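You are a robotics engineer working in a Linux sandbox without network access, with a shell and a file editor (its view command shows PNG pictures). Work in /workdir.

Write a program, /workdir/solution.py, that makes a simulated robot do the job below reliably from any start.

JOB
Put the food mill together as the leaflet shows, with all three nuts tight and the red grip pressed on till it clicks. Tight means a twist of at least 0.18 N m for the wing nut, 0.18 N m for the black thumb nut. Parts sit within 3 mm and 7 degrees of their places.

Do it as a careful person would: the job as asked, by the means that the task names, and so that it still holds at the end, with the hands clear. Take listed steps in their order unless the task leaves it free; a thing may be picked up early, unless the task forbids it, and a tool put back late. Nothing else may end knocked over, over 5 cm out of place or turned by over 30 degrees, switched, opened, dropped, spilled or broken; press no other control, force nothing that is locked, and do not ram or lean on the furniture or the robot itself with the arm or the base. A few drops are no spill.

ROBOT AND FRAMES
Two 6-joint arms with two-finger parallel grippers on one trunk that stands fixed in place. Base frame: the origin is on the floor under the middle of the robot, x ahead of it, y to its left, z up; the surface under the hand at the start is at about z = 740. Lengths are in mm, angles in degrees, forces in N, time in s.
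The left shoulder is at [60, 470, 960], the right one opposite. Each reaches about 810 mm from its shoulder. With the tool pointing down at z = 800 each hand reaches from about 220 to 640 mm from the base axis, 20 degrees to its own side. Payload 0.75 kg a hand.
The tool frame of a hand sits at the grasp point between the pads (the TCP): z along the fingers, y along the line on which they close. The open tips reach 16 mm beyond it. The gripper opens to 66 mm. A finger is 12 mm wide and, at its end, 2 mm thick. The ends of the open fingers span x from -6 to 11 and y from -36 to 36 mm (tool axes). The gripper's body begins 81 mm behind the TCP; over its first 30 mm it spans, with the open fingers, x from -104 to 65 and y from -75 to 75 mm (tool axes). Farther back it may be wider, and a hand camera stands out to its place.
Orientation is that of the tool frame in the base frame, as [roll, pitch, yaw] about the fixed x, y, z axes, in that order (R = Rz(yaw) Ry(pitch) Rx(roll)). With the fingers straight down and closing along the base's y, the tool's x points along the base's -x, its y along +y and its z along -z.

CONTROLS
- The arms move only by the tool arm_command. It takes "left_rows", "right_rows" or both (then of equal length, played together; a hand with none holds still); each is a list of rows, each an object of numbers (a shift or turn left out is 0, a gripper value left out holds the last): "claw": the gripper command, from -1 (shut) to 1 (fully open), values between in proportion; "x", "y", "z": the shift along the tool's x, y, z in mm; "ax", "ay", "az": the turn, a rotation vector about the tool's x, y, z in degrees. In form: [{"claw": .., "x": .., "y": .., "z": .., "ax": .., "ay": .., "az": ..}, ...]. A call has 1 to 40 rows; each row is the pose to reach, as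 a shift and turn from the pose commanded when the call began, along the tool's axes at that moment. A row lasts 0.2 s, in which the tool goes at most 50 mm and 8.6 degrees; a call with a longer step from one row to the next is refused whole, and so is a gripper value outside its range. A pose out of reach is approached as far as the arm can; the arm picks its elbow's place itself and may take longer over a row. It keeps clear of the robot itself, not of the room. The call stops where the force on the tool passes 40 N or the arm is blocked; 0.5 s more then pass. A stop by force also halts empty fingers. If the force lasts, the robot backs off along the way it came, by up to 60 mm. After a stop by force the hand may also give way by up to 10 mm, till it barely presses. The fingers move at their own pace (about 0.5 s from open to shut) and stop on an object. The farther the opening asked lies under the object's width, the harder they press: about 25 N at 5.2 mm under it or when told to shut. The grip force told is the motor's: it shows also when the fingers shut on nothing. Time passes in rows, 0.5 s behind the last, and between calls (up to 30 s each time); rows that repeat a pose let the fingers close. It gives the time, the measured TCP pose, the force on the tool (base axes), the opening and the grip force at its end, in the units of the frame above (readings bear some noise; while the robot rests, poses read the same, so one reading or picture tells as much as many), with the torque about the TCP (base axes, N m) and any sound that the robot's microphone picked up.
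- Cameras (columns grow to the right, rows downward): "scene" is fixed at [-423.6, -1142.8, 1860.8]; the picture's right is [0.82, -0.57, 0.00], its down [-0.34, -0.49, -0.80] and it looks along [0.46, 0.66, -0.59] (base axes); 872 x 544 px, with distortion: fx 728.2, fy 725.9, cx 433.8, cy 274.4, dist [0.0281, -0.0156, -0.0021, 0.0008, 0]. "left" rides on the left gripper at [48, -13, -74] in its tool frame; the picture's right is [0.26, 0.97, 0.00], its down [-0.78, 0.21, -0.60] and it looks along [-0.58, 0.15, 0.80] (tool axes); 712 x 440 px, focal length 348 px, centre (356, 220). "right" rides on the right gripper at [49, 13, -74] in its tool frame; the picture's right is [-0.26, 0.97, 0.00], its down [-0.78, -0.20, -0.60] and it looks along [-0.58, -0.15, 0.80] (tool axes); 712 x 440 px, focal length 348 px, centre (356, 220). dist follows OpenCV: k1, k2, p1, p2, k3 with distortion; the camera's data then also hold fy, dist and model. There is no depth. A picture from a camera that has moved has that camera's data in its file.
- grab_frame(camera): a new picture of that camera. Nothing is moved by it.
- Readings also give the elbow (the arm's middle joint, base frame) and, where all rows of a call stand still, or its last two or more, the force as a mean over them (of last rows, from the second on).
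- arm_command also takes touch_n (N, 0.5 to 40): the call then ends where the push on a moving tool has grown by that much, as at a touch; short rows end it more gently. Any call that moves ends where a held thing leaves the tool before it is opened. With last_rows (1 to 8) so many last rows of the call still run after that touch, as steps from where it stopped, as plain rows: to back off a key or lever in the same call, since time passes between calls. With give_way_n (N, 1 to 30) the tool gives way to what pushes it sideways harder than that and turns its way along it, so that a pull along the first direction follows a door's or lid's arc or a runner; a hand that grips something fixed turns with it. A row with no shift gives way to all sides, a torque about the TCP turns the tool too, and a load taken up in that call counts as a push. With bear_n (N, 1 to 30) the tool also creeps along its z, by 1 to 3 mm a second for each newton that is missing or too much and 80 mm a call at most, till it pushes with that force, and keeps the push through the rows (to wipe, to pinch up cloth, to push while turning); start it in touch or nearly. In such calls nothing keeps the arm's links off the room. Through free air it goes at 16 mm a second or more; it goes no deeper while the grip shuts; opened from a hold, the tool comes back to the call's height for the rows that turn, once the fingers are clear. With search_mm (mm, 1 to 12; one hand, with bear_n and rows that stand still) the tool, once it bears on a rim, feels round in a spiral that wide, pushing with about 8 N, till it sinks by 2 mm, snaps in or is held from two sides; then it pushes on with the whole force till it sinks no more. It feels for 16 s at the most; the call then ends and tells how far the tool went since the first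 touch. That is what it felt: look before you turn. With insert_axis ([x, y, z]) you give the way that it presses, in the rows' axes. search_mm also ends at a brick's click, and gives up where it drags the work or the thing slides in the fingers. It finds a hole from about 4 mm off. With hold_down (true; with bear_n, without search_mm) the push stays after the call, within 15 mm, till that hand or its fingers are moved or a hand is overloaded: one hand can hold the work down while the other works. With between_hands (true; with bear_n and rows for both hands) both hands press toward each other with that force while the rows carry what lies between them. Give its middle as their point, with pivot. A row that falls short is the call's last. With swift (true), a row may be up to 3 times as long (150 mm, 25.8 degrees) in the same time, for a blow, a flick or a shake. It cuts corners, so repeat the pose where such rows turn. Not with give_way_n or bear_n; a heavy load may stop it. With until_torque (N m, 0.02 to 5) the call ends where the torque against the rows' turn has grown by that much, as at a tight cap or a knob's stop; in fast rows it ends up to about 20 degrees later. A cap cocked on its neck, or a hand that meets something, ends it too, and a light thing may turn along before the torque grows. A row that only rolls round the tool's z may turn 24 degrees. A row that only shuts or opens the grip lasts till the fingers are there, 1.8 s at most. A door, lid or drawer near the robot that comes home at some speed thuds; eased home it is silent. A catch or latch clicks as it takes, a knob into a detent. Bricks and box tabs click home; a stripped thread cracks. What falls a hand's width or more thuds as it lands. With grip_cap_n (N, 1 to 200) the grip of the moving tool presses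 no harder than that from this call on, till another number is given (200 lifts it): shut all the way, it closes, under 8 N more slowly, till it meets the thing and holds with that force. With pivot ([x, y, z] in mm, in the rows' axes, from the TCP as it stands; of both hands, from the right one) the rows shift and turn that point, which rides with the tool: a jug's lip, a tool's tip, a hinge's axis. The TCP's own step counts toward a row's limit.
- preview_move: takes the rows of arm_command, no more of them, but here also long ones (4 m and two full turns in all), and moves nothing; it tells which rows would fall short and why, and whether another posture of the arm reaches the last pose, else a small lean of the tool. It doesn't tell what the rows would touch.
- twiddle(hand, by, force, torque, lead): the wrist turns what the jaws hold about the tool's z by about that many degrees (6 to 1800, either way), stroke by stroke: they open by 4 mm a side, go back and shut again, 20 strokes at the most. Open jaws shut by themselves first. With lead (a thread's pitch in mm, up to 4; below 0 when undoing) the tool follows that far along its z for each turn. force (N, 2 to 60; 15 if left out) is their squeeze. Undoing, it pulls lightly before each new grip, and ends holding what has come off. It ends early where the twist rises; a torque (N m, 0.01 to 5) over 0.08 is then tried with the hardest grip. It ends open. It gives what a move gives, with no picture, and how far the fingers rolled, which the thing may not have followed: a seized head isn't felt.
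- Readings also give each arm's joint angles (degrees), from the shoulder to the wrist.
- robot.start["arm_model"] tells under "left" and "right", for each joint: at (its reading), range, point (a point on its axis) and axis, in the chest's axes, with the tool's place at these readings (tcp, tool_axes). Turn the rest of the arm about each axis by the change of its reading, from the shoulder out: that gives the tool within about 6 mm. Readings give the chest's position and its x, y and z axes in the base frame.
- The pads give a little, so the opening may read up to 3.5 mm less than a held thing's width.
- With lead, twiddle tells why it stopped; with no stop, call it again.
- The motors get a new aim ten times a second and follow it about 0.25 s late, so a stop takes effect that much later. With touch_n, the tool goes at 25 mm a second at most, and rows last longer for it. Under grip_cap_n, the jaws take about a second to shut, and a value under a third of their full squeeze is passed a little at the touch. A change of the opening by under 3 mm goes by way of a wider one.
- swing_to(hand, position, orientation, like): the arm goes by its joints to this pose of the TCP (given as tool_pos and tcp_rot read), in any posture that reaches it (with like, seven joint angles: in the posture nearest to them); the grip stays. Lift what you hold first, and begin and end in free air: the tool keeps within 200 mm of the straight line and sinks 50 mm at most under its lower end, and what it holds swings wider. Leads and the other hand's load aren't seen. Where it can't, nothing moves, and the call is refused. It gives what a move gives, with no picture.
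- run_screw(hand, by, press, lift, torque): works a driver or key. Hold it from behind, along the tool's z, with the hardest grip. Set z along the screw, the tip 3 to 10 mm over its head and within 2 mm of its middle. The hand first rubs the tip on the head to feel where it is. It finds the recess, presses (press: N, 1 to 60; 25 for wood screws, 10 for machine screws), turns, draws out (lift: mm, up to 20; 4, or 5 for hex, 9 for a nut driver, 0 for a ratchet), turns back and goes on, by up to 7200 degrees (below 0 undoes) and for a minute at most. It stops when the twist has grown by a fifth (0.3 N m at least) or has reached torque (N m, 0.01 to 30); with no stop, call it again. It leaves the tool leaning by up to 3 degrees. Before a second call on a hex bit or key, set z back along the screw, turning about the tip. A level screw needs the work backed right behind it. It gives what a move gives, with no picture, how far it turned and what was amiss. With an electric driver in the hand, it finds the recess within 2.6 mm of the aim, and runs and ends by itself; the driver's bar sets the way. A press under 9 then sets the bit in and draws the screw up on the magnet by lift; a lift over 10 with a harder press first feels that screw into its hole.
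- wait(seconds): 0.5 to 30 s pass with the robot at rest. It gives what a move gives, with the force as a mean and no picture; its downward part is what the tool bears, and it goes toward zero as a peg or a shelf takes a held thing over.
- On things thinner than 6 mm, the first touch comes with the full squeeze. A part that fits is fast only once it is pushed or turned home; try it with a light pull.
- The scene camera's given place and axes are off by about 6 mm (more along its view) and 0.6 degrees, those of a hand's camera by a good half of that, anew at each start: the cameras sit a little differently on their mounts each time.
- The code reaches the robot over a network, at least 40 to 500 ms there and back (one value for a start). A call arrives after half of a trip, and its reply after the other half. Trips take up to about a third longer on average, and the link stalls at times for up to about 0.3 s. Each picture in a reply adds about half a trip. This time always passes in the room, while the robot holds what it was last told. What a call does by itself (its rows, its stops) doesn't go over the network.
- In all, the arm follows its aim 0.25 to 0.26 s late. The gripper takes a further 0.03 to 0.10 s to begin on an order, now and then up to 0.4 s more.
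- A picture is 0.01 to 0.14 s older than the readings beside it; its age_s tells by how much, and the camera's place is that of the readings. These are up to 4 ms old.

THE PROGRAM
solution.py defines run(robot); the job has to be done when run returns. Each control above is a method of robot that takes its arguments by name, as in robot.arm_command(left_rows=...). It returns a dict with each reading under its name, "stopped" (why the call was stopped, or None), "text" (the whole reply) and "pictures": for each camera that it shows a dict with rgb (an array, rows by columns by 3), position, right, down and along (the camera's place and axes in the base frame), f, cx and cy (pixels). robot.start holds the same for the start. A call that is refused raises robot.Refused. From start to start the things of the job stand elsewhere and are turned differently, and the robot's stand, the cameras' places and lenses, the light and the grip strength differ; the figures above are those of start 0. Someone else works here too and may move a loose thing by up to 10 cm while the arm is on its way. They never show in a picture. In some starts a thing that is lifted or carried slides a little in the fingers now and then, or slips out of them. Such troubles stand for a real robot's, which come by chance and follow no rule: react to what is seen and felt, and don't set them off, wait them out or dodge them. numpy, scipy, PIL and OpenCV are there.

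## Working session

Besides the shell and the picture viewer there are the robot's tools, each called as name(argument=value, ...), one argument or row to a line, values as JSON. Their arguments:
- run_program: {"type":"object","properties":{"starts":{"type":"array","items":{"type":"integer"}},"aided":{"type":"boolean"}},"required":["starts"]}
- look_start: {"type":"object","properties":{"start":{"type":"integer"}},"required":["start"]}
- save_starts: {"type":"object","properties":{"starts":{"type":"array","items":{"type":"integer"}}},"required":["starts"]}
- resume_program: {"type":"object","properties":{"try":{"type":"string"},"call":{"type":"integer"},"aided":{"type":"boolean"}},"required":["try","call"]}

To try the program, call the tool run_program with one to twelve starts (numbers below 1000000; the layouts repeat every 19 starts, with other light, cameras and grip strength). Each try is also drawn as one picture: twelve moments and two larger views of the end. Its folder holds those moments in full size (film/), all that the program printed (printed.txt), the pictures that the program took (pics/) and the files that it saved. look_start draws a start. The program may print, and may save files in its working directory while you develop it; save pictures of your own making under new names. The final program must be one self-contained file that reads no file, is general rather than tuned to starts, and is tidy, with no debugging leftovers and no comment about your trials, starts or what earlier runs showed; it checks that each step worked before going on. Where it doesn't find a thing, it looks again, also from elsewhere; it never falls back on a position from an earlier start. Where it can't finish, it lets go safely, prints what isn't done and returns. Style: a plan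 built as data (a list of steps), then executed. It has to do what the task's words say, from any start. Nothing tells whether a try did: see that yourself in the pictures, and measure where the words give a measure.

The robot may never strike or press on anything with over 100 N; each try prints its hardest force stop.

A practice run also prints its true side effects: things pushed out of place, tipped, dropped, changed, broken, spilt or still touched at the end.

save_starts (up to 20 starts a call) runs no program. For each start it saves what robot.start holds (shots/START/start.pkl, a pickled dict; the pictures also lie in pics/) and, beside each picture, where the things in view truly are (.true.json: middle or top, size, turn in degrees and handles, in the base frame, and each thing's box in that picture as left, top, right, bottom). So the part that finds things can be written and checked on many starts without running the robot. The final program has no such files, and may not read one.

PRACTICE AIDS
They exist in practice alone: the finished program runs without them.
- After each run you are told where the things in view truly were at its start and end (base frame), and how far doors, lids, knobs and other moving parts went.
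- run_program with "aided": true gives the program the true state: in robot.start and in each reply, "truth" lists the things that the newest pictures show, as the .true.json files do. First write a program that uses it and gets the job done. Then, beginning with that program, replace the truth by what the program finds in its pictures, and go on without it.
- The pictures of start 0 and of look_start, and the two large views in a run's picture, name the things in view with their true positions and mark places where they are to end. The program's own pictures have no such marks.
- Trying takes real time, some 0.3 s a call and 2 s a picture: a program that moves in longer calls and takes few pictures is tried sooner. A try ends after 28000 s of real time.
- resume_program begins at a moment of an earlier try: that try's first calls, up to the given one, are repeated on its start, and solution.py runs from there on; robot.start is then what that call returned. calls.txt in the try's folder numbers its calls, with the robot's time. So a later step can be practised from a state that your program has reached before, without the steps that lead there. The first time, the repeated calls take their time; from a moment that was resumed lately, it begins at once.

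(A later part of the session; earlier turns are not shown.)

```bash
cd /workdir; cat src/a_geometry.py src/b_shapes.py
```

```text
"""Puts the food mill together.

The parts are found by fitting their outlines to the pictures of the two hand cameras. The same
fits calibrate the arms, whose readings are some degrees off. PLAN, at the end, lists the steps.
"""
from collections import namedtuple
from dataclasses import dataclass
from functools import cache, cached_property
from itertools import groupby, product

import cv2
import numpy as np
from scipy.optimize import least_squares
from scipy.spatial import ConvexHull
from scipy.spatial.distance import cdist
from scipy.spatial.transform import Rotation

TABLE_Z = 740.0
SIDES = {"left": 1, "right": -1}
X, Y, Z = np.eye(3)


class Trouble(Exception):
    """A step, or one attempt at it, did not work."""


class Slipped(Trouble):
    """What a hand held has left it."""


# ---------------------------------------------------------------- poses (4 x 4 matrices; mm)

def unit(v):
    return v / np.maximum(np.linalg.norm(v, axis=-1, keepdims=True), 1e-12)


def rotation(vector):
    return cv2.Rodrigues(np.asarray(vector, float))[0]


def rotation_vector(matrix):
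    return Rotation.from_matrix(matrix[:3, :3]).as_rotvec()


def frame(place=(0, 0, 0), axes=None):
    pose = np.eye(4)
    pose[:3, 3] = place
    if axes is not None:
        pose[:3, :3] = axes
    return pose


def shift(x=0.0, y=0.0, z=0.0):
    return frame((x, y, z))


def turn(axis, degrees):
    return frame(axes=rotation(axis * np.radians(degrees)))


def inverse(pose):
    return frame(-pose[:3, :3].T @ pose[:3, 3], pose[:3, :3].T)


def apply(pose, points):
    return np.asarray(points, float) @ pose[:3, :3].T + pose[:3, 3]


def carried(poses, points):
    """The points, placed by each of a stack of poses."""
    return points @ poses[..., :3, :3].swapaxes(-1, -2) + poses[..., None, :3, 3]


def nudged(pose, step):
    """The pose shifted by step[:3] and turned about its own origin by step[3:] (outer axes)."""
    return frame(pose[:3, 3] + step[:3], rotation(step[3:]) @ pose[:3, :3])


def difference(pose, start):
    return np.r_[pose[:3, 3] - start[:3, 3], rotation_vector(pose[:3, :3] @ start[:3, :3].T)]


def lever(arm):
    """Carries a small shift and turn over to a point that lies `arm` farther on."""
    matrix = np.eye(6)
    matrix[:3, 3:] = np.cross(arm, np.eye(3))
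    return matrix


def spread(mm, degrees):
    return np.r_[np.broadcast_to(mm, 3), np.radians(np.broadcast_to(degrees, 3))]


def angle_between(a, b):
    return np.degrees(np.arccos(np.clip(unit(a) @ unit(b), -1, 1)))


def tilt(pose):
    return angle_between(pose[:3, 2], Z)


def heading(vector):
    return np.degrees(np.arctan2(vector[1], vector[0]))


def wrapped(degrees, period=360):
    return (degrees + period / 2) % period - period / 2


def levelled(pose):
    """The pose stood upright by the shortest turn."""
    axis = unit(np.cross(pose[:3, 2], Z) + 1e-9 * X)
    return nudged(pose, np.r_[0, 0, 0, axis * np.radians(tilt(pose))])


@cache
def spins(step):
    return np.array([turn(Z, yaw) for yaw in range(0, 360, step)])


DOWN = turn(Y, 180)


def pointing(yaw, pitch=0.0):
    """Tool axes: fingers down, then leaning by pitch towards yaw, with the camera behind them."""
    return turn(Z, yaw) @ turn(Y, -pitch) @ DOWN


# ---------------------------------------------------------------- the arms' kinematics

ELBOW_OFFSET, UPPER_ARM, FOREARM, HAND = 59.55, 300.0, 300.0, 199.8
JOINT_RANGE = np.radians([[-170, -100, 35, -168, 13, -172], [170, 67, 170, 168, 122, 172]])
EASY_RANGE = np.radians([[-150, -85, 52, -130, 30, -150], [150, 55, 150, 130, 110, 150]])


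def shoulder(side):
    return np.array([60.0, 470.0 * side, 960.0])


def forward(side, q):
    """The tool's pose, and a point on and the axis of each joint."""
    links = ((0, 0, 0), (0, 0, 0), (ELBOW_OFFSET, 0, UPPER_ARM), (0, 0, 0), (0, 0, FOREARM), (0, 0, 0))
    place, axes, points, directions = shoulder(side), np.eye(3), [], []
    for link, axis, angle in zip(links, (-side * Z, Y, Y, -side * Z, Y, -side * Z), q):
        place = place + axes @ link
        points.append(place)
        directions.append(axes @ axis)
        axes = axes @ rotation(axis * angle)
    return frame(place + HAND * axes[:, 2], axes), np.array(points), np.array(directions)


def backward(side, tool):
    """Joint angles (elbow up) for a pose of the tool, or for a stack of poses; the nearest if out of reach."""
    x, y, z = np.moveaxis(tool[..., :3, 3] - HAND * tool[..., :3, 2] - shoulder(side), -1, 0)
    upper, crook = np.hypot(ELBOW_OFFSET, UPPER_ARM), np.arctan2(ELBOW_OFFSET, UPPER_ARM)
    bend = np.arccos(np.clip((x * x + y * y + z * z - upper ** 2 - FOREARM ** 2) / (2 * upper * FOREARM), -1, 1))
    swing = np.arctan2(y, x)
    slope = np.arctan2(np.hypot(x, y), z) - np.arctan2(FOREARM * np.sin(bend), upper + FOREARM * np.cos(bend)) + bend
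    x, y, z = np.moveaxis(tool[..., :3, :3], (-2, -1), (0, 1))
    out, across = x * np.cos(swing) + y * np.sin(swing), y * np.cos(swing) - x * np.sin(swing)
    under, along = out * np.cos(slope) - z * np.sin(slope), out * np.sin(slope) + z * np.cos(slope)
    return np.stack([-side * swing, slope - bend - crook, bend + crook, -side * np.arctan2(across[2], under[2]),
                     np.arccos(np.clip(along[2], -1, 1)), -side * np.arctan2(along[1], -along[0])], -1)


def jacobian(place, points, directions):
    return np.vstack([np.cross(directions, place - points).T, directions.T])


def weight_torques(tool, points, directions):
    """Roughly what the arm's own weight asks of each joint (N m)."""
    masses = ((2, 0.8, (points[1] + points[2]) / 2), (3, 0.8, (points[2] + points[4]) / 2),
              (6, 1.0, points[4] + 80 * tool[:3, 2]))
    return sum((np.arange(6) < upto) * -9.81e-3 * kg * jacobian(at, points, directions)[2] for upto, kg, at in masses)


# ---------------------------------------------------------------- shapes

def ring(radius, z, count=32, at=(0, 0)):
    angles = (np.arange(count) + 0.5) * 2 * np.pi / count
    radius *= 1 + np.pi ** 2 / (3 * count ** 2)
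    return np.c_[at[0] + radius * np.cos(angles), at[1] + radius * np.sin(angles), np.full(count, float(z))]


def lathe(*profile, count=24, at=(0, 0)):
    return np.vstack([ring(radius, z, count, at) for radius, z in profile])


def prism(corners, low, high):
    return np.array([(x, y, z) for z in (low, high) for x, y in corners], float)


def block(x0, x1, y0, y1, z0, z1):
    return prism([(x0, y0), (x1, y0), (x1, y1), (x0, y1)], z0, z1)


def arc(x, y, radius, start, end, count):
    return [(x + radius * np.cos(a), y + radius * np.sin(a)) for a in np.radians(np.linspace(start, end, count))]


def rod(start, end, radius):
    start, end = np.array(start, float), np.array(end, float)
    across = np.linalg.svd([end - start])[2][1:]
    rim = ring(radius, 0, 8)[:, :2] @ across
    return np.vstack([start + rim, end + rim])


def closed(points):
    return np.vstack([points, points[:1]])


Solid = namedtuple("Solid", "corners planes")


class Shape:
    """Convex solids, with points along their edges and along lines on their upper faces.

    `holes` are lines on the underside. `masses` hide and collide like the solids but have no edges
    worth fitting. Without `creases` only the contour of the solids counts.
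    """

    def __init__(self, solids=(), lines=(), masses=(), holes=(), spacing=1.5, creases=True):
        self.solids, edges = [], []
        for number, corners in enumerate([*solids, *masses]):
            hull = ConvexHull(corners)
            planes = hull.equations
            distinct = np.unique(planes.round(4) + 0.0, axis=0, return_index=True)[1]
            self.solids.append(Solid(corners, planes[distinct]))
            for face, neighbours in enumerate(hull.neighbors):
                for corner, other in enumerate(neighbours):
                    if other > face and planes[face, :3] @ planes[other, :3] < 0.9999:
                        ends = corners[np.delete(hull.simplices[face], corner)]
                        edges.append([*ends.ravel(), *planes[face, :3], *planes[other, :3], number < len(solids)])
        edges += [[*a, *b, *face, *face, 2] for face, group in ((Z, lines), (-Z, holes))
                  for line in group for a, b in zip(line[:-1], line[1:])]
        edges = np.array(edges, float)
        counts = np.ceil(np.linalg.norm(edges[:, 3:6] - edges[:, :3], axis=1) / spacing).astype(int)
        rows = np.repeat(edges, counts, axis=0)
        steps = (rows[:, 3:6] - rows[:, :3]) / np.repeat(counts, counts)[:, None]
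        points = rows[:, :3] + steps * (np.concatenate([np.arange(n) for n in counts]) + 0.5)[:, None]
        self.cloud = points[np.unique(np.round(points / (2 * spacing)), axis=0, return_index=True)[1]]
        self.corners = np.vstack([solid.corners for solid in self.solids])
        self.middles = np.array([solid.corners.mean(0) for solid in self.solids])
        self.radii = np.array([cdist([middle], solid.corners).max() for middle, solid in zip(self.middles, self.solids)])
        self.half = np.ptp(self.corners, axis=0) / 2
        self.middle = self.corners.min(0) + self.half
        self.radius = cdist([self.middle], self.corners).max()
        drawn = rows[:, 12] > 0
        self.points, self.steps, self.faces = points[drawn], steps[drawn], (rows[drawn, 6:9], rows[drawn, 9:12])
        self.sharp = creases & ((self.faces[0] * self.faces[1]).sum(1) < 0.8) | (rows[drawn, 12] == 2)

    def hides(self, points, eye, margin):
        """Which of the points the shape, grown by margin, hides from the eye."""
        rays, offsets = points - eye, self.middles - eye
        lengths, towards = (rays * rays).sum(1), offsets @ rays.T
        along = np.clip(towards / lengths, 0, 1)
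        passing = ((offsets * offsets).sum(1)[:, None] + along * (along * lengths - 2 * towards)
                   < (self.radii[:, None] + max(margin, 0)) ** 2)
        covered = np.zeros(len(points), bool)
        for number in np.flatnonzero(passing.any(1)):
            planes, near = self.solids[number].planes, passing[number]
            slope = planes[:, :3] @ rays[near].T + 1e-9
            cut = (margin - planes[:, :3] @ eye - planes[:, 3])[:, None] / slope
            covered[near] |= np.where(slope < 0, cut, 0).max(0) < np.where(slope > 0, cut, 1).min(0).clip(None, 1)
        return covered

    def visible(self, eye):
        """The edge points that show from the eye."""
        front, back = (((eye - self.points) * face).sum(1) > 0 for face in self.faces)
        shown = np.flatnonzero((front != back) | (front & self.sharp))
        return shown[~self.hides(self.points[shown], eye, -0.25)]

    def gap(self, points, most):
        """How near the points come to the shape; `most` if they stay farther off."""
        points = points[(abs(points - self.middle) < self.half + max(most, 0)).all(1)]
        if not len(points):
            return most
        passing = cdist(self.middles, points) < self.radii[:, None] + max(most, 0)
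        for number in np.flatnonzero(passing.any(1)):
            planes = self.solids[number].planes
            most = min(most, (planes[:, :3] @ points[passing[number]].T + planes[:, 3:]).max(0).min())
        return most


LEDGE_Z, RIM_Z, STUD_Y, STUD_TOP = 44.0, 112.0, 106.0, 132.0
BOARD_TOP, CRANK_ARM = 9.0, 68.0


def hopper_shape(with_rings=True):
    """Its origin is on the table under its axis; x runs along the handle."""
    solids, masses = [block(117, 173.5, -10.3, 10.3, 99, 110)], [block(95, 117, -7, 7, 102, 107)]
    for s in (-1, 1):
        solids += [block(-12.6, 12.6, s * 97.5, s * 118, 108.8, RIM_Z),
                   lathe((2.8, RIM_Z), (2.8, STUD_TOP - 0.8), (2.1, STUD_TOP), count=16, at=(0, s * STUD_Y))]
    for way in np.array([(1, 1), (1, -1), (-1, 1), (-1, -1)]):
        solids.append(lathe((6.7, 0), (6.7, 8.7), count=16, at=85 * way))
        masses += [rod((*way * 85, 9), (*way * 80, 58), 3), rod((*way * 80, 58), (*way * 58, 86), 3)]
    wall = ((94, RIM_Z - 0.5), (97.5, RIM_Z - 0.5), (52.3, 48), (55, 42))
    masses += [np.array([(r * np.cos(a), r * np.sin(a), z) for a in np.radians([k, k + 15]) for r, z in wall])
               for k in range(0, 360, 15)]
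    lines = [ring(98, RIM_Z, 128), ring(93.3, RIM_Z, 128), ring(51.3, LEDGE_Z, 64), ring(44.8, LEDGE_Z, 64)]
    return Shape(solids, [closed(line) for line in lines if with_rings], masses, spacing=2.5)


def paddle_shape():
    rim = np.c_[arc(0, 0, 46.2, 0, 302, 49), np.linspace(1, 20.5, 49)]
    inner = rim * (0.27, 0.27, 1)
    blade = [np.vstack([piece - (0, 0, drop) for piece in (rim[k:k + 5], inner[k:k + 5]) for drop in (0.7, 2.2)])
             for k in range(0, 48, 4)]
    return Shape([lathe((12, 0), (12, 22.3)), lathe((5.8, 22.3), (5.8, 77)), block(-3.9, 3.9, -3.9, 3.9, 77, 90),
                  lathe((2.8, 90), (2.8, 101.2), (2, 102), count=16)], [np.vstack([inner[0], rim, inner[-1]])], blade)


def wing_nut_shape():
    wing = ((7.4, 0.8), (14.9, 7.2), (16, 9.6), (15.2, 16.3), (9.2, 16.8), (5.1, 8.8))
    wings = [np.array([(s * x, y, z) for x, z in wing for y in (-1.85, 1.85)]) for s in (-1, 1)]
    return Shape([lathe((6.8, 0), (7, 8.3))] + wings, [closed(ring(3.3, 8.3, 16))], holes=[closed(ring(3.3, 0, 16))], spacing=1)


def leaflet_shape():
    """Its origin is the middle of its lower edge; it leans back along x."""
    sheet = apply(turn(Y, 26), block(0, 2, -210, 210, 0, 295))
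    return Shape([sheet], masses=[np.vstack([sheet * (1, 0.7, 0.95) + (2, 0, 0), block(8, 193, -147, 147, 0, 2)])], spacing=8)


def finger_shape(side):
    """One finger of a shut hand, in the tool frame."""
    def section(z, x0, x1, y0, y1):
        return [(x, side * y, z) for x in (x0, x1) for y in (y0, y1)]

    tip, middle = section(16, -2.5, 7.6, 0.4, 1.4), section(-16, -13.5, 14, 2.2, 14.8)
    knee, root = section(-36, -20.4, 18, 3.2, 23), section(-62, -27, 27, 3, 27)
    return Shape([np.array(tip + middle)], masses=[np.array(middle + knee), np.array(knee + root + section(-48, -27, 27, 3, 27))],
                 creases=False)


SHAPES = {
    "board": Shape([prism(arc(91.5, 141.5, 13.5, 0, 90, 5) + arc(-91.5, 141.5, 13.5, 90, 180, 5)
                          + arc(-91.5, -141.5, 13.5, 180, 270, 5) + arc(91.5, -141.5, 13.5, 270, 360, 5), 0, BOARD_TOP)],
                   spacing=5),
    "peg": Shape([lathe((6.5, 0), (6.5, 17))]),
    "leaflet": leaflet_shape(),
    "hopper": hopper_shape(),
    "disc": Shape([lathe((50.1, 0), (50.1, 3.2), count=64), lathe((6.9, 3.2), (6.9, 18.2), (5.9, 19.2))]),
    "paddle": paddle_shape(),
    "sleeve": Shape([lathe((10.8, 0), (10.8, 42), count=32)], [closed(ring(6.5, 42))], holes=[closed(ring(6.5, 0))]),
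    "bar": Shape([block(-118.2, 118.2, -11.1, 11.1, 0, 7.8)],
                 [closed(ring(6.5, 7.8))] + [closed(ring(3.5, 7.8, 16, (x, 0))) for x in (-STUD_Y, STUD_Y)]),
    "wing nut": wing_nut_shape(),
    "crank": Shape([block(-9.9, 9.9, -9.9, 9.9, 0, 14.2), prism([(9.9, 7.8), (9.9, -7.8)] + arc(69, 0, 7.8, -90, 90, 9), 0, 8.3),
                    lathe((3.85, 8.3), (3.85, 23.4), (2.9, 24.4), count=16, at=(CRANK_ARM, 0))],
                   [closed(block(-4.35, 4.35, -4.35, 4.35, 0, 14.2)[4:])]),
    "thumb nut": Shape([lathe((12.5, 0), (12.4, 14.4), (7, 16.9), count=32)], holes=[closed(ring(3.3, 0, 16))]),
    "grip": Shape([lathe((9.5, 0), (9.5, 16.8)), lathe((9.5, 16.8), (13.3, 23.6), (13.6, 31), (8.9, 38.2), count=32)]),
}
FITTINGS = hopper_shape(with_rings=False)
WHOLE_MILL = Shape(masses=[lathe((102, 0), (102, RIM_Z + 2)), block(-18, 18, -124, 124, RIM_Z, 139), lathe((13, RIM_Z), (13, 156))],
                   spacing=5)
FINGERS = {side: finger_shape(side) for side in (-1, 1)}
PALM = Shape(masses=[block(-30, 30, -80, 80, -125, -77), block(-32, 32, -44, 44, -230, -125),
                     block(-109, -27, -30, 30, -165, -77), block(27, 70, -30, 30, -114, -58)], spacing=5)
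HAND_CORNERS = np.vstack([PALM.corners, FINGERS[1].corners[:8]])
PALM_POINTS = np.array([(x, y, -77) for x, y in [*product((-28, 0, 28), (-78, -52, -26, 0, 26, 52, 78)),
                                                 *product((-107, -80, -54), (-28, 0, 28))]]
                       + [(x, y, -58) for x, y in product((29, 48, 68), (-28, 0, 28))], float)
TURNING_HAND = Shape(masses=[lathe((25, 16), (58, -62)), lathe((76, -58), (76, -77)), lathe((113, -77), (113, -200))], spacing=5)
ROOM = Shape(masses=[block(100, 950, -800, 800, TABLE_Z - 50, TABLE_Z), block(-300, 150, -800, 800, 600, 912),
                     block(-40, 160, 370, 570, 900, 1010), block(-40, 160, -570, -370, 900, 1010),
                     block(100, 950, 660, 800, 600, 1500), block(900, 950, -800, 800, 600, 1500)], spacing=500)


def fingers(tool, opening):
    return [(FINGERS[side], tool @ shift(y=side * opening / 2)) for side in (-1, 1)]


def hand(tool, opening):
    return fingers(tool, opening) + [(PALM, tool)]


def clearance(movers, fixed, most):
    """The least gap between two lists of (shape, pose), if that is under `most`."""
    apart = cdist(*([apply(pose, shape.middle) for shape, pose in group] for group in (movers, fixed)))
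    apart -= np.add.outer(*([shape.radius for shape, _ in group] for group in (movers, fixed)))
    for first, second in np.argwhere(apart < most):
        (shape, pose), (other, place) = movers[first], fixed[second]
        between = inverse(place) @ pose
        most = shape.gap(apply(inverse(between), other.cloud), other.gap(apply(between, shape.cloud), most))
    return most
```

```bash
cd /workdir; cat src/c_vision.py src/d_arm.py
```

```text
# ---------------------------------------------------------------- pictures

Outline = namedtuple("Outline", "points pixels normals lengths")
Fit = namedtuple("Fit", "pose share length")
SLOPE_UNIT = 4096


def sampled(image, pixels):
    pixels = pixels.astype(np.float32)
    return cv2.remap(image, pixels[..., 0], pixels[..., 1], cv2.INTER_LINEAR, borderMode=cv2.BORDER_REPLICATE)


def grown(mask, pixels):
    kernel = cv2.getStructuringElement(cv2.MORPH_ELLIPSE, (2 * abs(pixels) + 1,) * 2)
    return (cv2.dilate if pixels > 0 else cv2.erode)(mask.astype(np.uint8), kernel) > 0


class View:
    """A picture of a hand camera, with the arm's readings at that moment."""

    def __init__(self, picture, arm):
        self.rgb, self.arm, self.joints, self.opening = picture["rgb"], arm, arm.joints(), arm.opening
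        self.focal, self.centre = picture["f"], np.array([picture["cx"], picture["cy"]]) - 0.5
        if "dist" in picture:
            old, new = (np.array([[self.focal, 0, self.centre[0]], [0, fy, self.centre[1]], Z])
                        for fy in (picture.get("fy", self.focal), self.focal))
            self.rgb = cv2.undistort(self.rgb, old, np.array(picture["dist"], float), None, new)
        colours = self.colours(0.6)
        self.slopes = [np.int16(cv2.Sobel(colours, -1, *order, scale=SLOPE_UNIT / 8)) for order in ((1, 0), (0, 1))]
        self.slack = np.zeros(6)
        self.edge_maps = {}
        self.place()

    def colours(self, blur=1.0):
        """Brightness, warmth (red over blue) and the lack of green, all as logarithms."""
        light = cv2.log(cv2.GaussianBlur(self.rgb.astype(np.float32), (0, 0), blur) + 25)
        return cv2.transform(light, np.array([[1 / 3, 1 / 3, 1 / 3], [1, 0, -1], [0.5, -1, 0.5]]))

    @cached_property
    def red(self):
        _, warmth, magenta = cv2.split(self.colours())
        return warmth / 2 + magenta > 0.6

    @cached_property
    def grounds(self):
        """Where the picture shows bare wood, and where a blue board (the floor is blue too, but dark)."""
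        brightness, warmth, _ = cv2.split(self.colours())
        wood = (warmth > 0.33) & ~self.red
        level = np.median(brightness[wood]) if wood.any() else 5.3
        return grown(wood, -1), grown((warmth < -0.22) & (brightness - warmth / 2 > level - 0.3), -2)

    @cached_property
    def borders(self):
        wood, board = self.grounds
        return cv2.GaussianBlur(np.uint8(255) * (grown(wood, 4) & grown(board, 5)), (0, 0), 2)

    def place(self):
        """Takes over the arm's newest calibration."""
        self.tool = nudged(self.arm.tool_at(self.joints), self.slack)
        self.camera = self.tool @ self.arm.mount()
        self.eye = self.camera[:3, 3]
        self.masked = grown(self.silhouette(fingers(self.tool, self.opening)), 3)

    def project(self, points):
        local = (points - self.eye) @ self.camera[:3, :3]
        return local[..., :2] / np.maximum(local[..., 2:], 2) * self.focal + self.centre

    def scale(self, point):
        """Pixels to a millimetre at that point."""
        return self.focal / max((point - self.eye) @ self.camera[:3, 2], 50)

    def silhouette(self, things):
        mask = np.zeros(self.rgb.shape[:2], np.uint8)
        for shape, pose in things:
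            for solid in shape.solids:
                pixels = self.project(apply(pose, solid.corners)).clip(-8000, 8000)
                cv2.fillConvexPoly(mask, cv2.convexHull(np.rint(pixels * 4).astype(np.int32)), 1, shift=2)
        return mask > 0

    def shows(self, points, past_fingers=True):
        pixels = np.rint(self.project(points)).astype(int)
        shown = ((pixels > 2) & (pixels < np.array(self.rgb.shape[1::-1]) - 3)).all(-1)
        shown &= (points - self.eye) @ self.camera[:3, 2] > 15
        if past_fingers:
            shown[shown] = ~self.masked[pixels[shown][:, 1], pixels[shown][:, 0]]
        return shown

    def outline(self, shape, pose, others=(), past_fingers=True):
        """The edges of a shape that this picture should show."""
        index = shape.visible(apply(inverse(pose), self.eye))
        index = index[self.shows(apply(pose, shape.points[index]), past_fingers)]
        points = apply(pose, shape.points[index])
        free = ~hidden(points, self.eye, others)
        index, points = index[free], points[free]
        pixels = self.project(points)
        along = self.project(points + shape.steps[index] @ pose[:3, :3].T) - pixels
        return Outline(points, pixels, unit(along)[:, ::-1] * (1, -1), np.linalg.norm(along, axis=1))

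    def seek_border(self, outline, reach):
        """For each outline point: how far along its normal a board borders on wood, and how clearly."""
        steps = np.arange(-2.5 * reach, 2.5 * reach, 1.5)
        clear = sampled(self.borders, outline.pixels[:, None] + steps[:, None] * outline.normals[:, None]) / 255
        best = (clear * np.exp(-steps ** 2 / (2 * reach ** 2))).argmax(1)
        return steps[best], clear[np.arange(len(best)), best]

    def seek_edge(self, outline, reach):
        """For each outline point: how far along its normal the best edge lies, and how clear that is."""
        steps = np.linspace(-1, 1, 2 * int(np.ceil(5 * min(reach, 8) + 2)) + 1) * (2.5 * reach + 1)
        normals = np.float32(outline.normals[:, None] / SLOPE_UNIT)
        pixels = outline.pixels[:, None] + steps[:, None] * outline.normals[:, None]
        dx, dy = (sampled(slope, pixels) for slope in self.slopes)
        across = np.linalg.norm(dx * normals[..., :1] + dy * normals[..., 1:], axis=-1)
        lengthwise = np.linalg.norm(dx * normals[..., 1:] - dy * normals[..., :1], axis=-1)
        strength = np.maximum(across - lengthwise, 0)[:, 1:-1] ** 2
        across = cv2.GaussianBlur(across, (5, 1), 0.9)
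        before, here, after = across[:, :-2], across[:, 1:-1], across[:, 2:]
        clear = ((here >= before) & (here > after)) * strength / (strength + (0.025 + 0.004 * reach) ** 2)
        best = (clear * np.exp(-steps[1:-1] ** 2 / (2 * reach ** 2))).argmax(1)
        at = np.arange(len(best)), best
        fine = (before[at] - after[at]) / np.minimum(before[at] - 2 * here[at] + after[at], -1e-9) / 2
        return steps[best + 1] + fine.clip(-1, 1) * (steps[1] - steps[0]), clear[at]

    def measure(self, outline, origin, reach, by_colour=False):
        """Normal equations for a small move of the outline about origin, with its length and matched length."""
        if len(outline.points) < 3:
            return np.zeros((6, 6)), np.zeros(6), np.zeros(2)
        miss, clear = (self.seek_border if by_colour else self.seek_edge)(outline, reach)
        weight = clear * np.minimum(outline.lengths, 6) / (3 * reach ** 2) / (1 + (miss / (0.6 * reach)) ** 2) ** 2
        local = (outline.points - self.eye) @ self.camera[:3, :3]
        slope = np.c_[outline.normals, -(outline.normals * local[:, :2]).sum(1) / local[:, 2]]
        slope = slope * self.focal / local[:, 2:] @ self.camera[:3, :3].T
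        slope = np.hstack([slope, np.cross(outline.points - origin, slope)])
        matched = outline.lengths @ (clear * np.exp(-(miss / np.maximum(1.2, 0.4 * self.focal / local[:, 2])) ** 4))
        return slope.T @ (slope * weight[:, None]), slope.T @ (weight * miss), np.array([outline.lengths.sum(), matched])

    def edge_map(self, blur):
        """Edge strength by direction, spread by some pixels: for trying many poses quickly."""
        if blur not in self.edge_maps:
            dx, dy = (np.float32(slope) / SLOPE_UNIT for slope in self.slopes)
            xx, xy, yy = (cv2.transform(product, np.ones((1, 3))) for product in (dx * dx, dx * dy, dy * dy))
            maps = []
            for angle in np.arange(8) * np.pi / 4:
                leaning = float(np.cos(angle)) * (xx - yy) + float(2 * np.sin(angle)) * xy
                across, lengthwise = (cv2.sqrt(abs(xx + yy + way * leaning) / 2) for way in (1, -1))
                strength = np.maximum(across - 1.3 * lengthwise, 0) ** 2
                strength = cv2.dilate(np.uint8(255 * strength / (strength + 0.04 ** 2)) * ~self.masked, np.ones((blur, blur)))
                maps.append(cv2.GaussianBlur(strength, (0, 0), blur / 2.5))
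            self.edge_maps = {blur: np.array(maps)}
        return self.edge_maps[blur]

    def support(self, outline, shifts, edges):
        """For each shift of the outline: how long it shows, and how much of that lies on the edges of an edge map."""
        every = slice(None, None, len(outline.points) // 70 + 1)
        bins = np.rint(np.arctan2(outline.normals[every, 1], outline.normals[every, 0]) / (np.pi / 8)).astype(int) % 8
        x, y, depth = (np.float32(self.camera[:3, :3].T @ (outline.points[every] - self.eye).T)[:, None]
                       + np.float32(self.camera[:3, :3].T @ shifts.T)[..., None])
        height, width = self.masked.shape
        scale = np.float32(self.focal) / np.maximum(depth, 2)
        column, row = ((value * scale + np.float32(middle + 0.5)).clip(0, size - 1).astype(np.int32)
                       for value, middle, size in zip((x, y), self.centre, (width, height)))
        found = edges.take(np.int32(bins) * height * width + row * width + column)
        lengths = np.float32(outline.lengths[every] * every.step)
        return np.c_[np.float32(found > 0) @ lengths, np.float32(found) @ lengths / 255]


def hidden(points, eye, others):
    covered = np.zeros(len(points), bool)
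    for shape, pose in others:
        back = inverse(pose)
        covered |= shape.hides(apply(back, points), apply(back, eye), 0.5)
    return covered


def in_the_way(view, point, radius, others):
    """Those of the others that may hide a ball of that radius."""
    ray = view.eye - point

    def distance(middle):
        return np.linalg.norm(point + np.clip((middle - point) @ ray / (ray @ ray), 0, 1) * ray - middle)

    return [(shape, pose) for shape, pose in others if distance(apply(pose, shape.middle)) < radius + shape.radius]


def share(tally):
    """The part of an outline that was found; little is made of a short one."""
    return tally[..., 1] / (tally[..., 0] + 30)


def align(views, shape, pose, doubt, within, others=(), axes=np.eye(3)):
    """Fits one shape to the pictures, from a pose that is off by about `within` mm.

    doubt, given along `axes`, tells how freely it may shift and turn about its middle.
    """
    middle = frame(shape.middle)
    start = pose = pose @ middle
    covers = [in_the_way(view, start[:3, 3], shape.radius + 3 * within, others) for view in views]
    prior = np.kron(np.eye(2), axes) @ np.diag(doubt ** -2.0) @ np.kron(np.eye(2), axes.T)
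    for mm in [*np.geomspace(within, 0.35, 3 + int(2 * np.log(within / 0.35))), 0.35]:
        normal, pull, tally = prior, -prior @ difference(pose, start), np.zeros(2)
        for view, cover in zip(views, covers):
            outline = view.outline(shape, pose @ inverse(middle), cover)
            matrix, vector, counts = view.measure(outline, pose[:3, 3], max(1.2, mm * view.scale(pose[:3, 3])))
            normal, pull, tally = normal + matrix, pull + vector, tally + counts
        pose = nudged(pose, np.linalg.solve(normal, pull))
    return Fit(pose @ inverse(middle), share(tally), tally[0])


def grid(half, step, heights=(0,)):
    line = np.arange(-(half // step), half // step + 1) * step
    return np.array([(x, y, z) for x in line for y in line for z in heights], float)


def scan(views, shape, poses, shifts, step, keep, others=()):
    """The most promising of these poses, each at its best shift. The shifts lie `step` mm apart."""
    scores = np.zeros((len(poses), len(shifts), 2))
    middle = apply(poses[0], shape.middle) + shifts.mean(0)
    for view in views:
        blur = int(np.clip(step * view.scale(middle), 3, 13)) | 1
        cover = [(other, pose) for other, pose in others if hidden(middle + grid(30, 10), view.eye, [(other, pose)]).any()]
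        shown = np.pad(~(view.masked | view.silhouette(cover))[1:-1, 1:-1], 1)
        edges = np.maximum(view.edge_map(blur), 1) * shown
        for score, pose in zip(scores, poses):
            score += view.support(view.outline(shape, pose, past_fingers=False), shifts, edges)
    scores = scores[..., 1] / (scores[..., 0] + 30 + 0.2 * scores[..., 0].max())
    return [frame(shifts[scores[k].argmax()]) @ poses[k] for k in np.argsort(-scores.max(1))[:keep]]


def best_fit(fits):
    return max(fits, key=lambda fit: fit.share)


# ---------------------------------------------------------------- one arm

FULL_OPENING = 66.0
ARM_DOUBT = np.r_[np.radians([2, 1.5, 1.5, 4, 4, 2]), np.radians([0, 0.08, 0.15, 0.2, 0.2, 0]) + 1e-6,
                  spread(12, 0.12), spread(4, 0.35)]


class Link:
    """The robot, its newest readings and the sounds that it has heard."""

    def __init__(self, robot):
        self.robot, self.reading, self.sounds = robot, robot.start, []

    def call(self, control, **arguments):
        try:
            reply = getattr(self.robot, control)(**arguments)
        except self.robot.Refused as refusal:
            raise Trouble(f"{control} was refused: {refusal}") from None
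        if "left_tool_pos" in reply:
            self.reading = reply
        self.sounds += [line for line in reply.get("text", "").splitlines() if line.startswith("heard")]
        return reply


def slackness(side, joints):
    """How far each joint's aim lies from the joint at rest, and how much farther it must lead to move it."""
    load = weight_torques(*forward(side, joints))
    return (np.radians(load * [0, -0.135, -0.115, -0.4, -0.4, 0]),
            np.radians([0.135, 0.2 + 0.075 * abs(load[1]), 0.33, 0.18, 0.22, 0.125]))


def between(start, end, mm, degrees):
    """Poses from after start up to end, no farther apart than that."""
    step = difference(end, start)
    count = int(max(np.linalg.norm(step[:3]) / mm, np.degrees(np.linalg.norm(step[3:])) / degrees)) + 1
    return [nudged(start, step * k / count) for k in range(1, count + 1)]


def allowed(joints):
    return ((joints > JOINT_RANGE[0]) & (joints < JOINT_RANGE[1])).all(-1)


class Arm:
    """An arm as it truly stands: its readings, put right by the errors that calibration has found.

    errors: the joints' offsets and their sag, the stand's shift and turn, the camera's shift and turn.
    aim: the joint angles last commanded; only a guess while the arm is `adrift` after a stop.
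    load, hold: the part in the fingers, and where they hold it.
    taken, grip: its pose in the tool frame as it was taken, and as it was last seen.
    """

    def __init__(self, link, name):
        self.link, self.name, self.side = link, name, SIDES[name]
        self.errors = np.zeros(len(ARM_DOUBT))
        self.aim, self.adrift = self.joints(), True
        self.load = self.hold = self.taken = self.grip = None
        camera = link.reading["pictures"][name]
        axes = Rotation.from_matrix(np.array([camera["right"], camera["down"], camera["along"]]).T).as_matrix()
        self.given_mount = inverse(self.read_pose()) @ frame(camera["position"], axes)

    def read(self, what):
        return np.array(self.link.reading[f"{self.name}_{what}"], float)

    @property
    def opening(self):
        return float(self.read("opening"))

    def read_pose(self):
        return frame(self.read("tool_pos"), Rotation.from_euler("xyz", self.read("tcp_rot"), degrees=True).as_matrix())

    def joints(self):
        return backward(self.side, self.read_pose())

    def stand(self):
        return frame(shoulder(self.side) + self.errors[12:15], rotation(self.errors[15:18])) @ frame(-shoulder(self.side))

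    def bent(self, joints):
        return self.errors[:6] + self.errors[6:12] * weight_torques(*forward(self.side, joints))

    def tool_at(self, joints):
        return self.stand() @ forward(self.side, joints + self.bent(joints))[0]

    def tool(self):
        return self.tool_at(self.joints())

    def tool_slopes(self, joints):
        tool, points, directions = forward(self.side, joints + self.bent(joints))
        slopes = jacobian(tool[:3, 3], points, directions)
        return np.hstack([slopes, slopes * weight_torques(tool, points, directions),
                          lever(tool[:3, 3] - shoulder(self.side)), np.zeros((6, 6))])

    def mount(self):
        return nudged(self.given_mount, self.errors[18:])

    def bulk(self, tool, opening=None):
        """The hand and its load, with the tool at that pose."""
        load = [(self.load.shape, tool @ self.grip)] if self.load else []
        return hand(tool, self.opening if opening is None else opening) + load

    def joints_for(self, tool):
        """The readings at which the tool truly has this pose."""
        true = backward(self.side, inverse(self.stand()) @ tool)
        return true - self.bent(true - self.errors[:6])

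    def strain(self, tools):
        """How awkward each of these poses is for the arm; infinite if it has too little room to move there."""
        true = backward(self.side, inverse(self.stand()) @ tools)
        joints = true - self.errors[:6]
        used = ((joints - EASY_RANGE[:, None]) / (JOINT_RANGE - EASY_RANGE)[:, None]).max(0).clip(0)
        feasible = (used < 0.86).all(-1) & (true[..., 2] > JOINT_RANGE[0, 2])
        return np.where(feasible, 3 * (used ** 2).sum(-1) + 0.05 * joints[..., 5] ** 2, np.inf)

    def drawn_in(self, tool):
        """The pose, moved level towards the shoulder as far as is needed to reach it with ease."""
        for _ in range(40):
            if self.joints_for(tool)[2] > JOINT_RANGE[0, 2] + 0.06:
                break
            tool = frame(5 * unit((shoulder(self.side) - apply(tool, -HAND * Z)) * (1, 1, 0))) @ tool
        return tool

    def rows(self, aims, opening):
        back, rows = inverse(forward(self.side, self.aim)[0]), []
        for aim in aims:
            step = back @ forward(self.side, aim)[0]
            rows.append(dict(zip(("x", "y", "z", "ax", "ay", "az"), np.r_[step[:3, 3], np.degrees(rotation_vector(step))].tolist())))
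            if opening is not None:
                rows[-1]["claw"] = float(np.clip(2 * opening / FULL_OPENING - 1, -1, 1))
        return rows

    def command(self, rows, aim, **options):
        """Sends rows that end at these joint angles. False if they ended at the torque asked for."""
        reply = self.link.call("arm_command", **{f"{self.name}_rows": rows}, **options)
        stop = reply["stopped"] or ("out of reach" if "approached as far" in reply["text"] else None)
        self.aim, self.adrift = (self.joints(), True) if stop else (aim, self.adrift)
        if stop and "left the tool" in stop:
            raise Slipped(f"something slipped out of the {self.name} hand")
        if stop and "torque grew" not in stop:
            raise Trouble(f"the {self.name} arm stopped: {stop}")
        return not stop

    def play(self, aims, opening=None):
        """Sends the joints' aims, one a row."""
        for first in range(0, len(aims), 20):
            batch = aims[first:first + 20]
            self.command(self.rows(batch, opening), batch[-1])

    def paced(self, aims, pace):
        """The way through these aims, cut into rows of at most `pace` mm."""
        aims, lengths = np.array([self.aim] + aims), [0.0]
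        for start, end in zip(aims, aims[1:]):
            tool, points, directions = forward(self.side, (start + end) / 2)
            speed = jacobian(tool[:3, 3], points, directions) @ (end - start)
            lengths.append(max(np.linalg.norm(speed[:3]) / pace, np.degrees(np.linalg.norm(speed[3:])) / min(6.5, pace), 1e-3))
        ends = np.cumsum(lengths)
        marks = np.linspace(0, ends[-1], int(ends[-1]) + 2)[1:]
        return list(np.transpose([np.interp(marks, ends, angles) for angles in aims.T]))

    def follow(self, path, pace, opening=None):
        """Takes the joints along a path of readings, leading each by the lag that its friction causes."""
        if not allowed(np.array(path[-1])):
            raise Trouble(f"a pose is out of the {self.name} arm's reach")
        start, aims, gone = self.joints(), [], np.zeros(6)
        sag, friction = slackness(self.side, start)
        way = np.clip((self.aim - start - sag) / friction, -1, 1)
        for before, joints in zip([start] + path, path):
            step = joints - before
            gone = np.where(gone * step >= 0, gone + step, step)
            way = np.where(abs(gone) > 0.0008, np.sign(gone), way)
            sag, friction = slackness(self.side, joints)
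            aims += [before + sag + way * friction] * (not aims) + [joints + sag + way * friction]
        self.play(self.paced(aims, pace), opening)

    def line(self, start, end):
        return [self.joints_for(pose) for pose in between(start, end, 12, 4)]

    def glide(self, tool, pace=10.0, opening=None):
        self.follow(self.line(self.tool(), tool), pace, opening)

    def settle(self, point, target, within=0.8, height=1.5, tries=6):
        """Brings a point of the tool to target. The wrist, which moves only in jerks, is left as it stands."""
        for _ in range(tries):
            joints, place = self.joints(), apply(self.tool(), point)
            miss, (sag, friction) = target - place, slackness(self.side, joints)
            if np.hypot(*miss[:2]) < within and abs(miss[2]) < height:
                return
            slopes = jacobian(place, *forward(self.side, joints)[1:])[:3]
            used = [0, 1, 2] if abs(miss[2]) > 0.8 * height else [0, 2]
            step = np.zeros(6)
            step[used] = np.linalg.solve(slopes[:len(used), used], miss[:len(used)]).clip(-0.02, 0.02)
            way = np.sign(step) * (abs(step) * np.linalg.norm(slopes, axis=0) > 0.5 * within)
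            lead = np.clip(way * (self.aim - joints - sag), 0.5 * friction, friction + 0.004)
            self.play([np.where(way, joints + sag + way * (lead + 0.7 * abs(step)), self.aim)])

    def roll(self, degrees, feed=0.0, pace=22.0, **options):
        """Turns the tool about its own axis (clockwise if positive) while it advances by feed."""
        shares = np.linspace(0, 1, int(abs(degrees) / pace) + 2)[1:]
        aim = backward(self.side, forward(self.side, self.aim)[0] @ shift(z=feed) @ turn(Z, degrees))
        return self.command([{"az": float(degrees * part), "z": float(feed * part)} for part in shares], aim, **options)

    def relax(self):
        """Takes all push off the joints."""
        self.play(self.paced([self.joints() + slackness(self.side, self.joints())[0]], 10))

    def anchor(self):
        """Makes the commanded pose a known one. The hand has to be in free air."""
        aim = self.joints()
        self.link.call("swing_to", hand=self.name, position=self.read("tool_pos").tolist(),
                       orientation=self.read("tcp_rot").tolist(), like=self.read("joint angles").tolist())
        self.aim, self.adrift = aim, False

    def set_fingers(self, opening):
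        self.play([self.aim] * 4, opening)

    def look(self):
        return View(self.link.call("grab_frame", camera=self.name)["pictures"][self.name], self)
```

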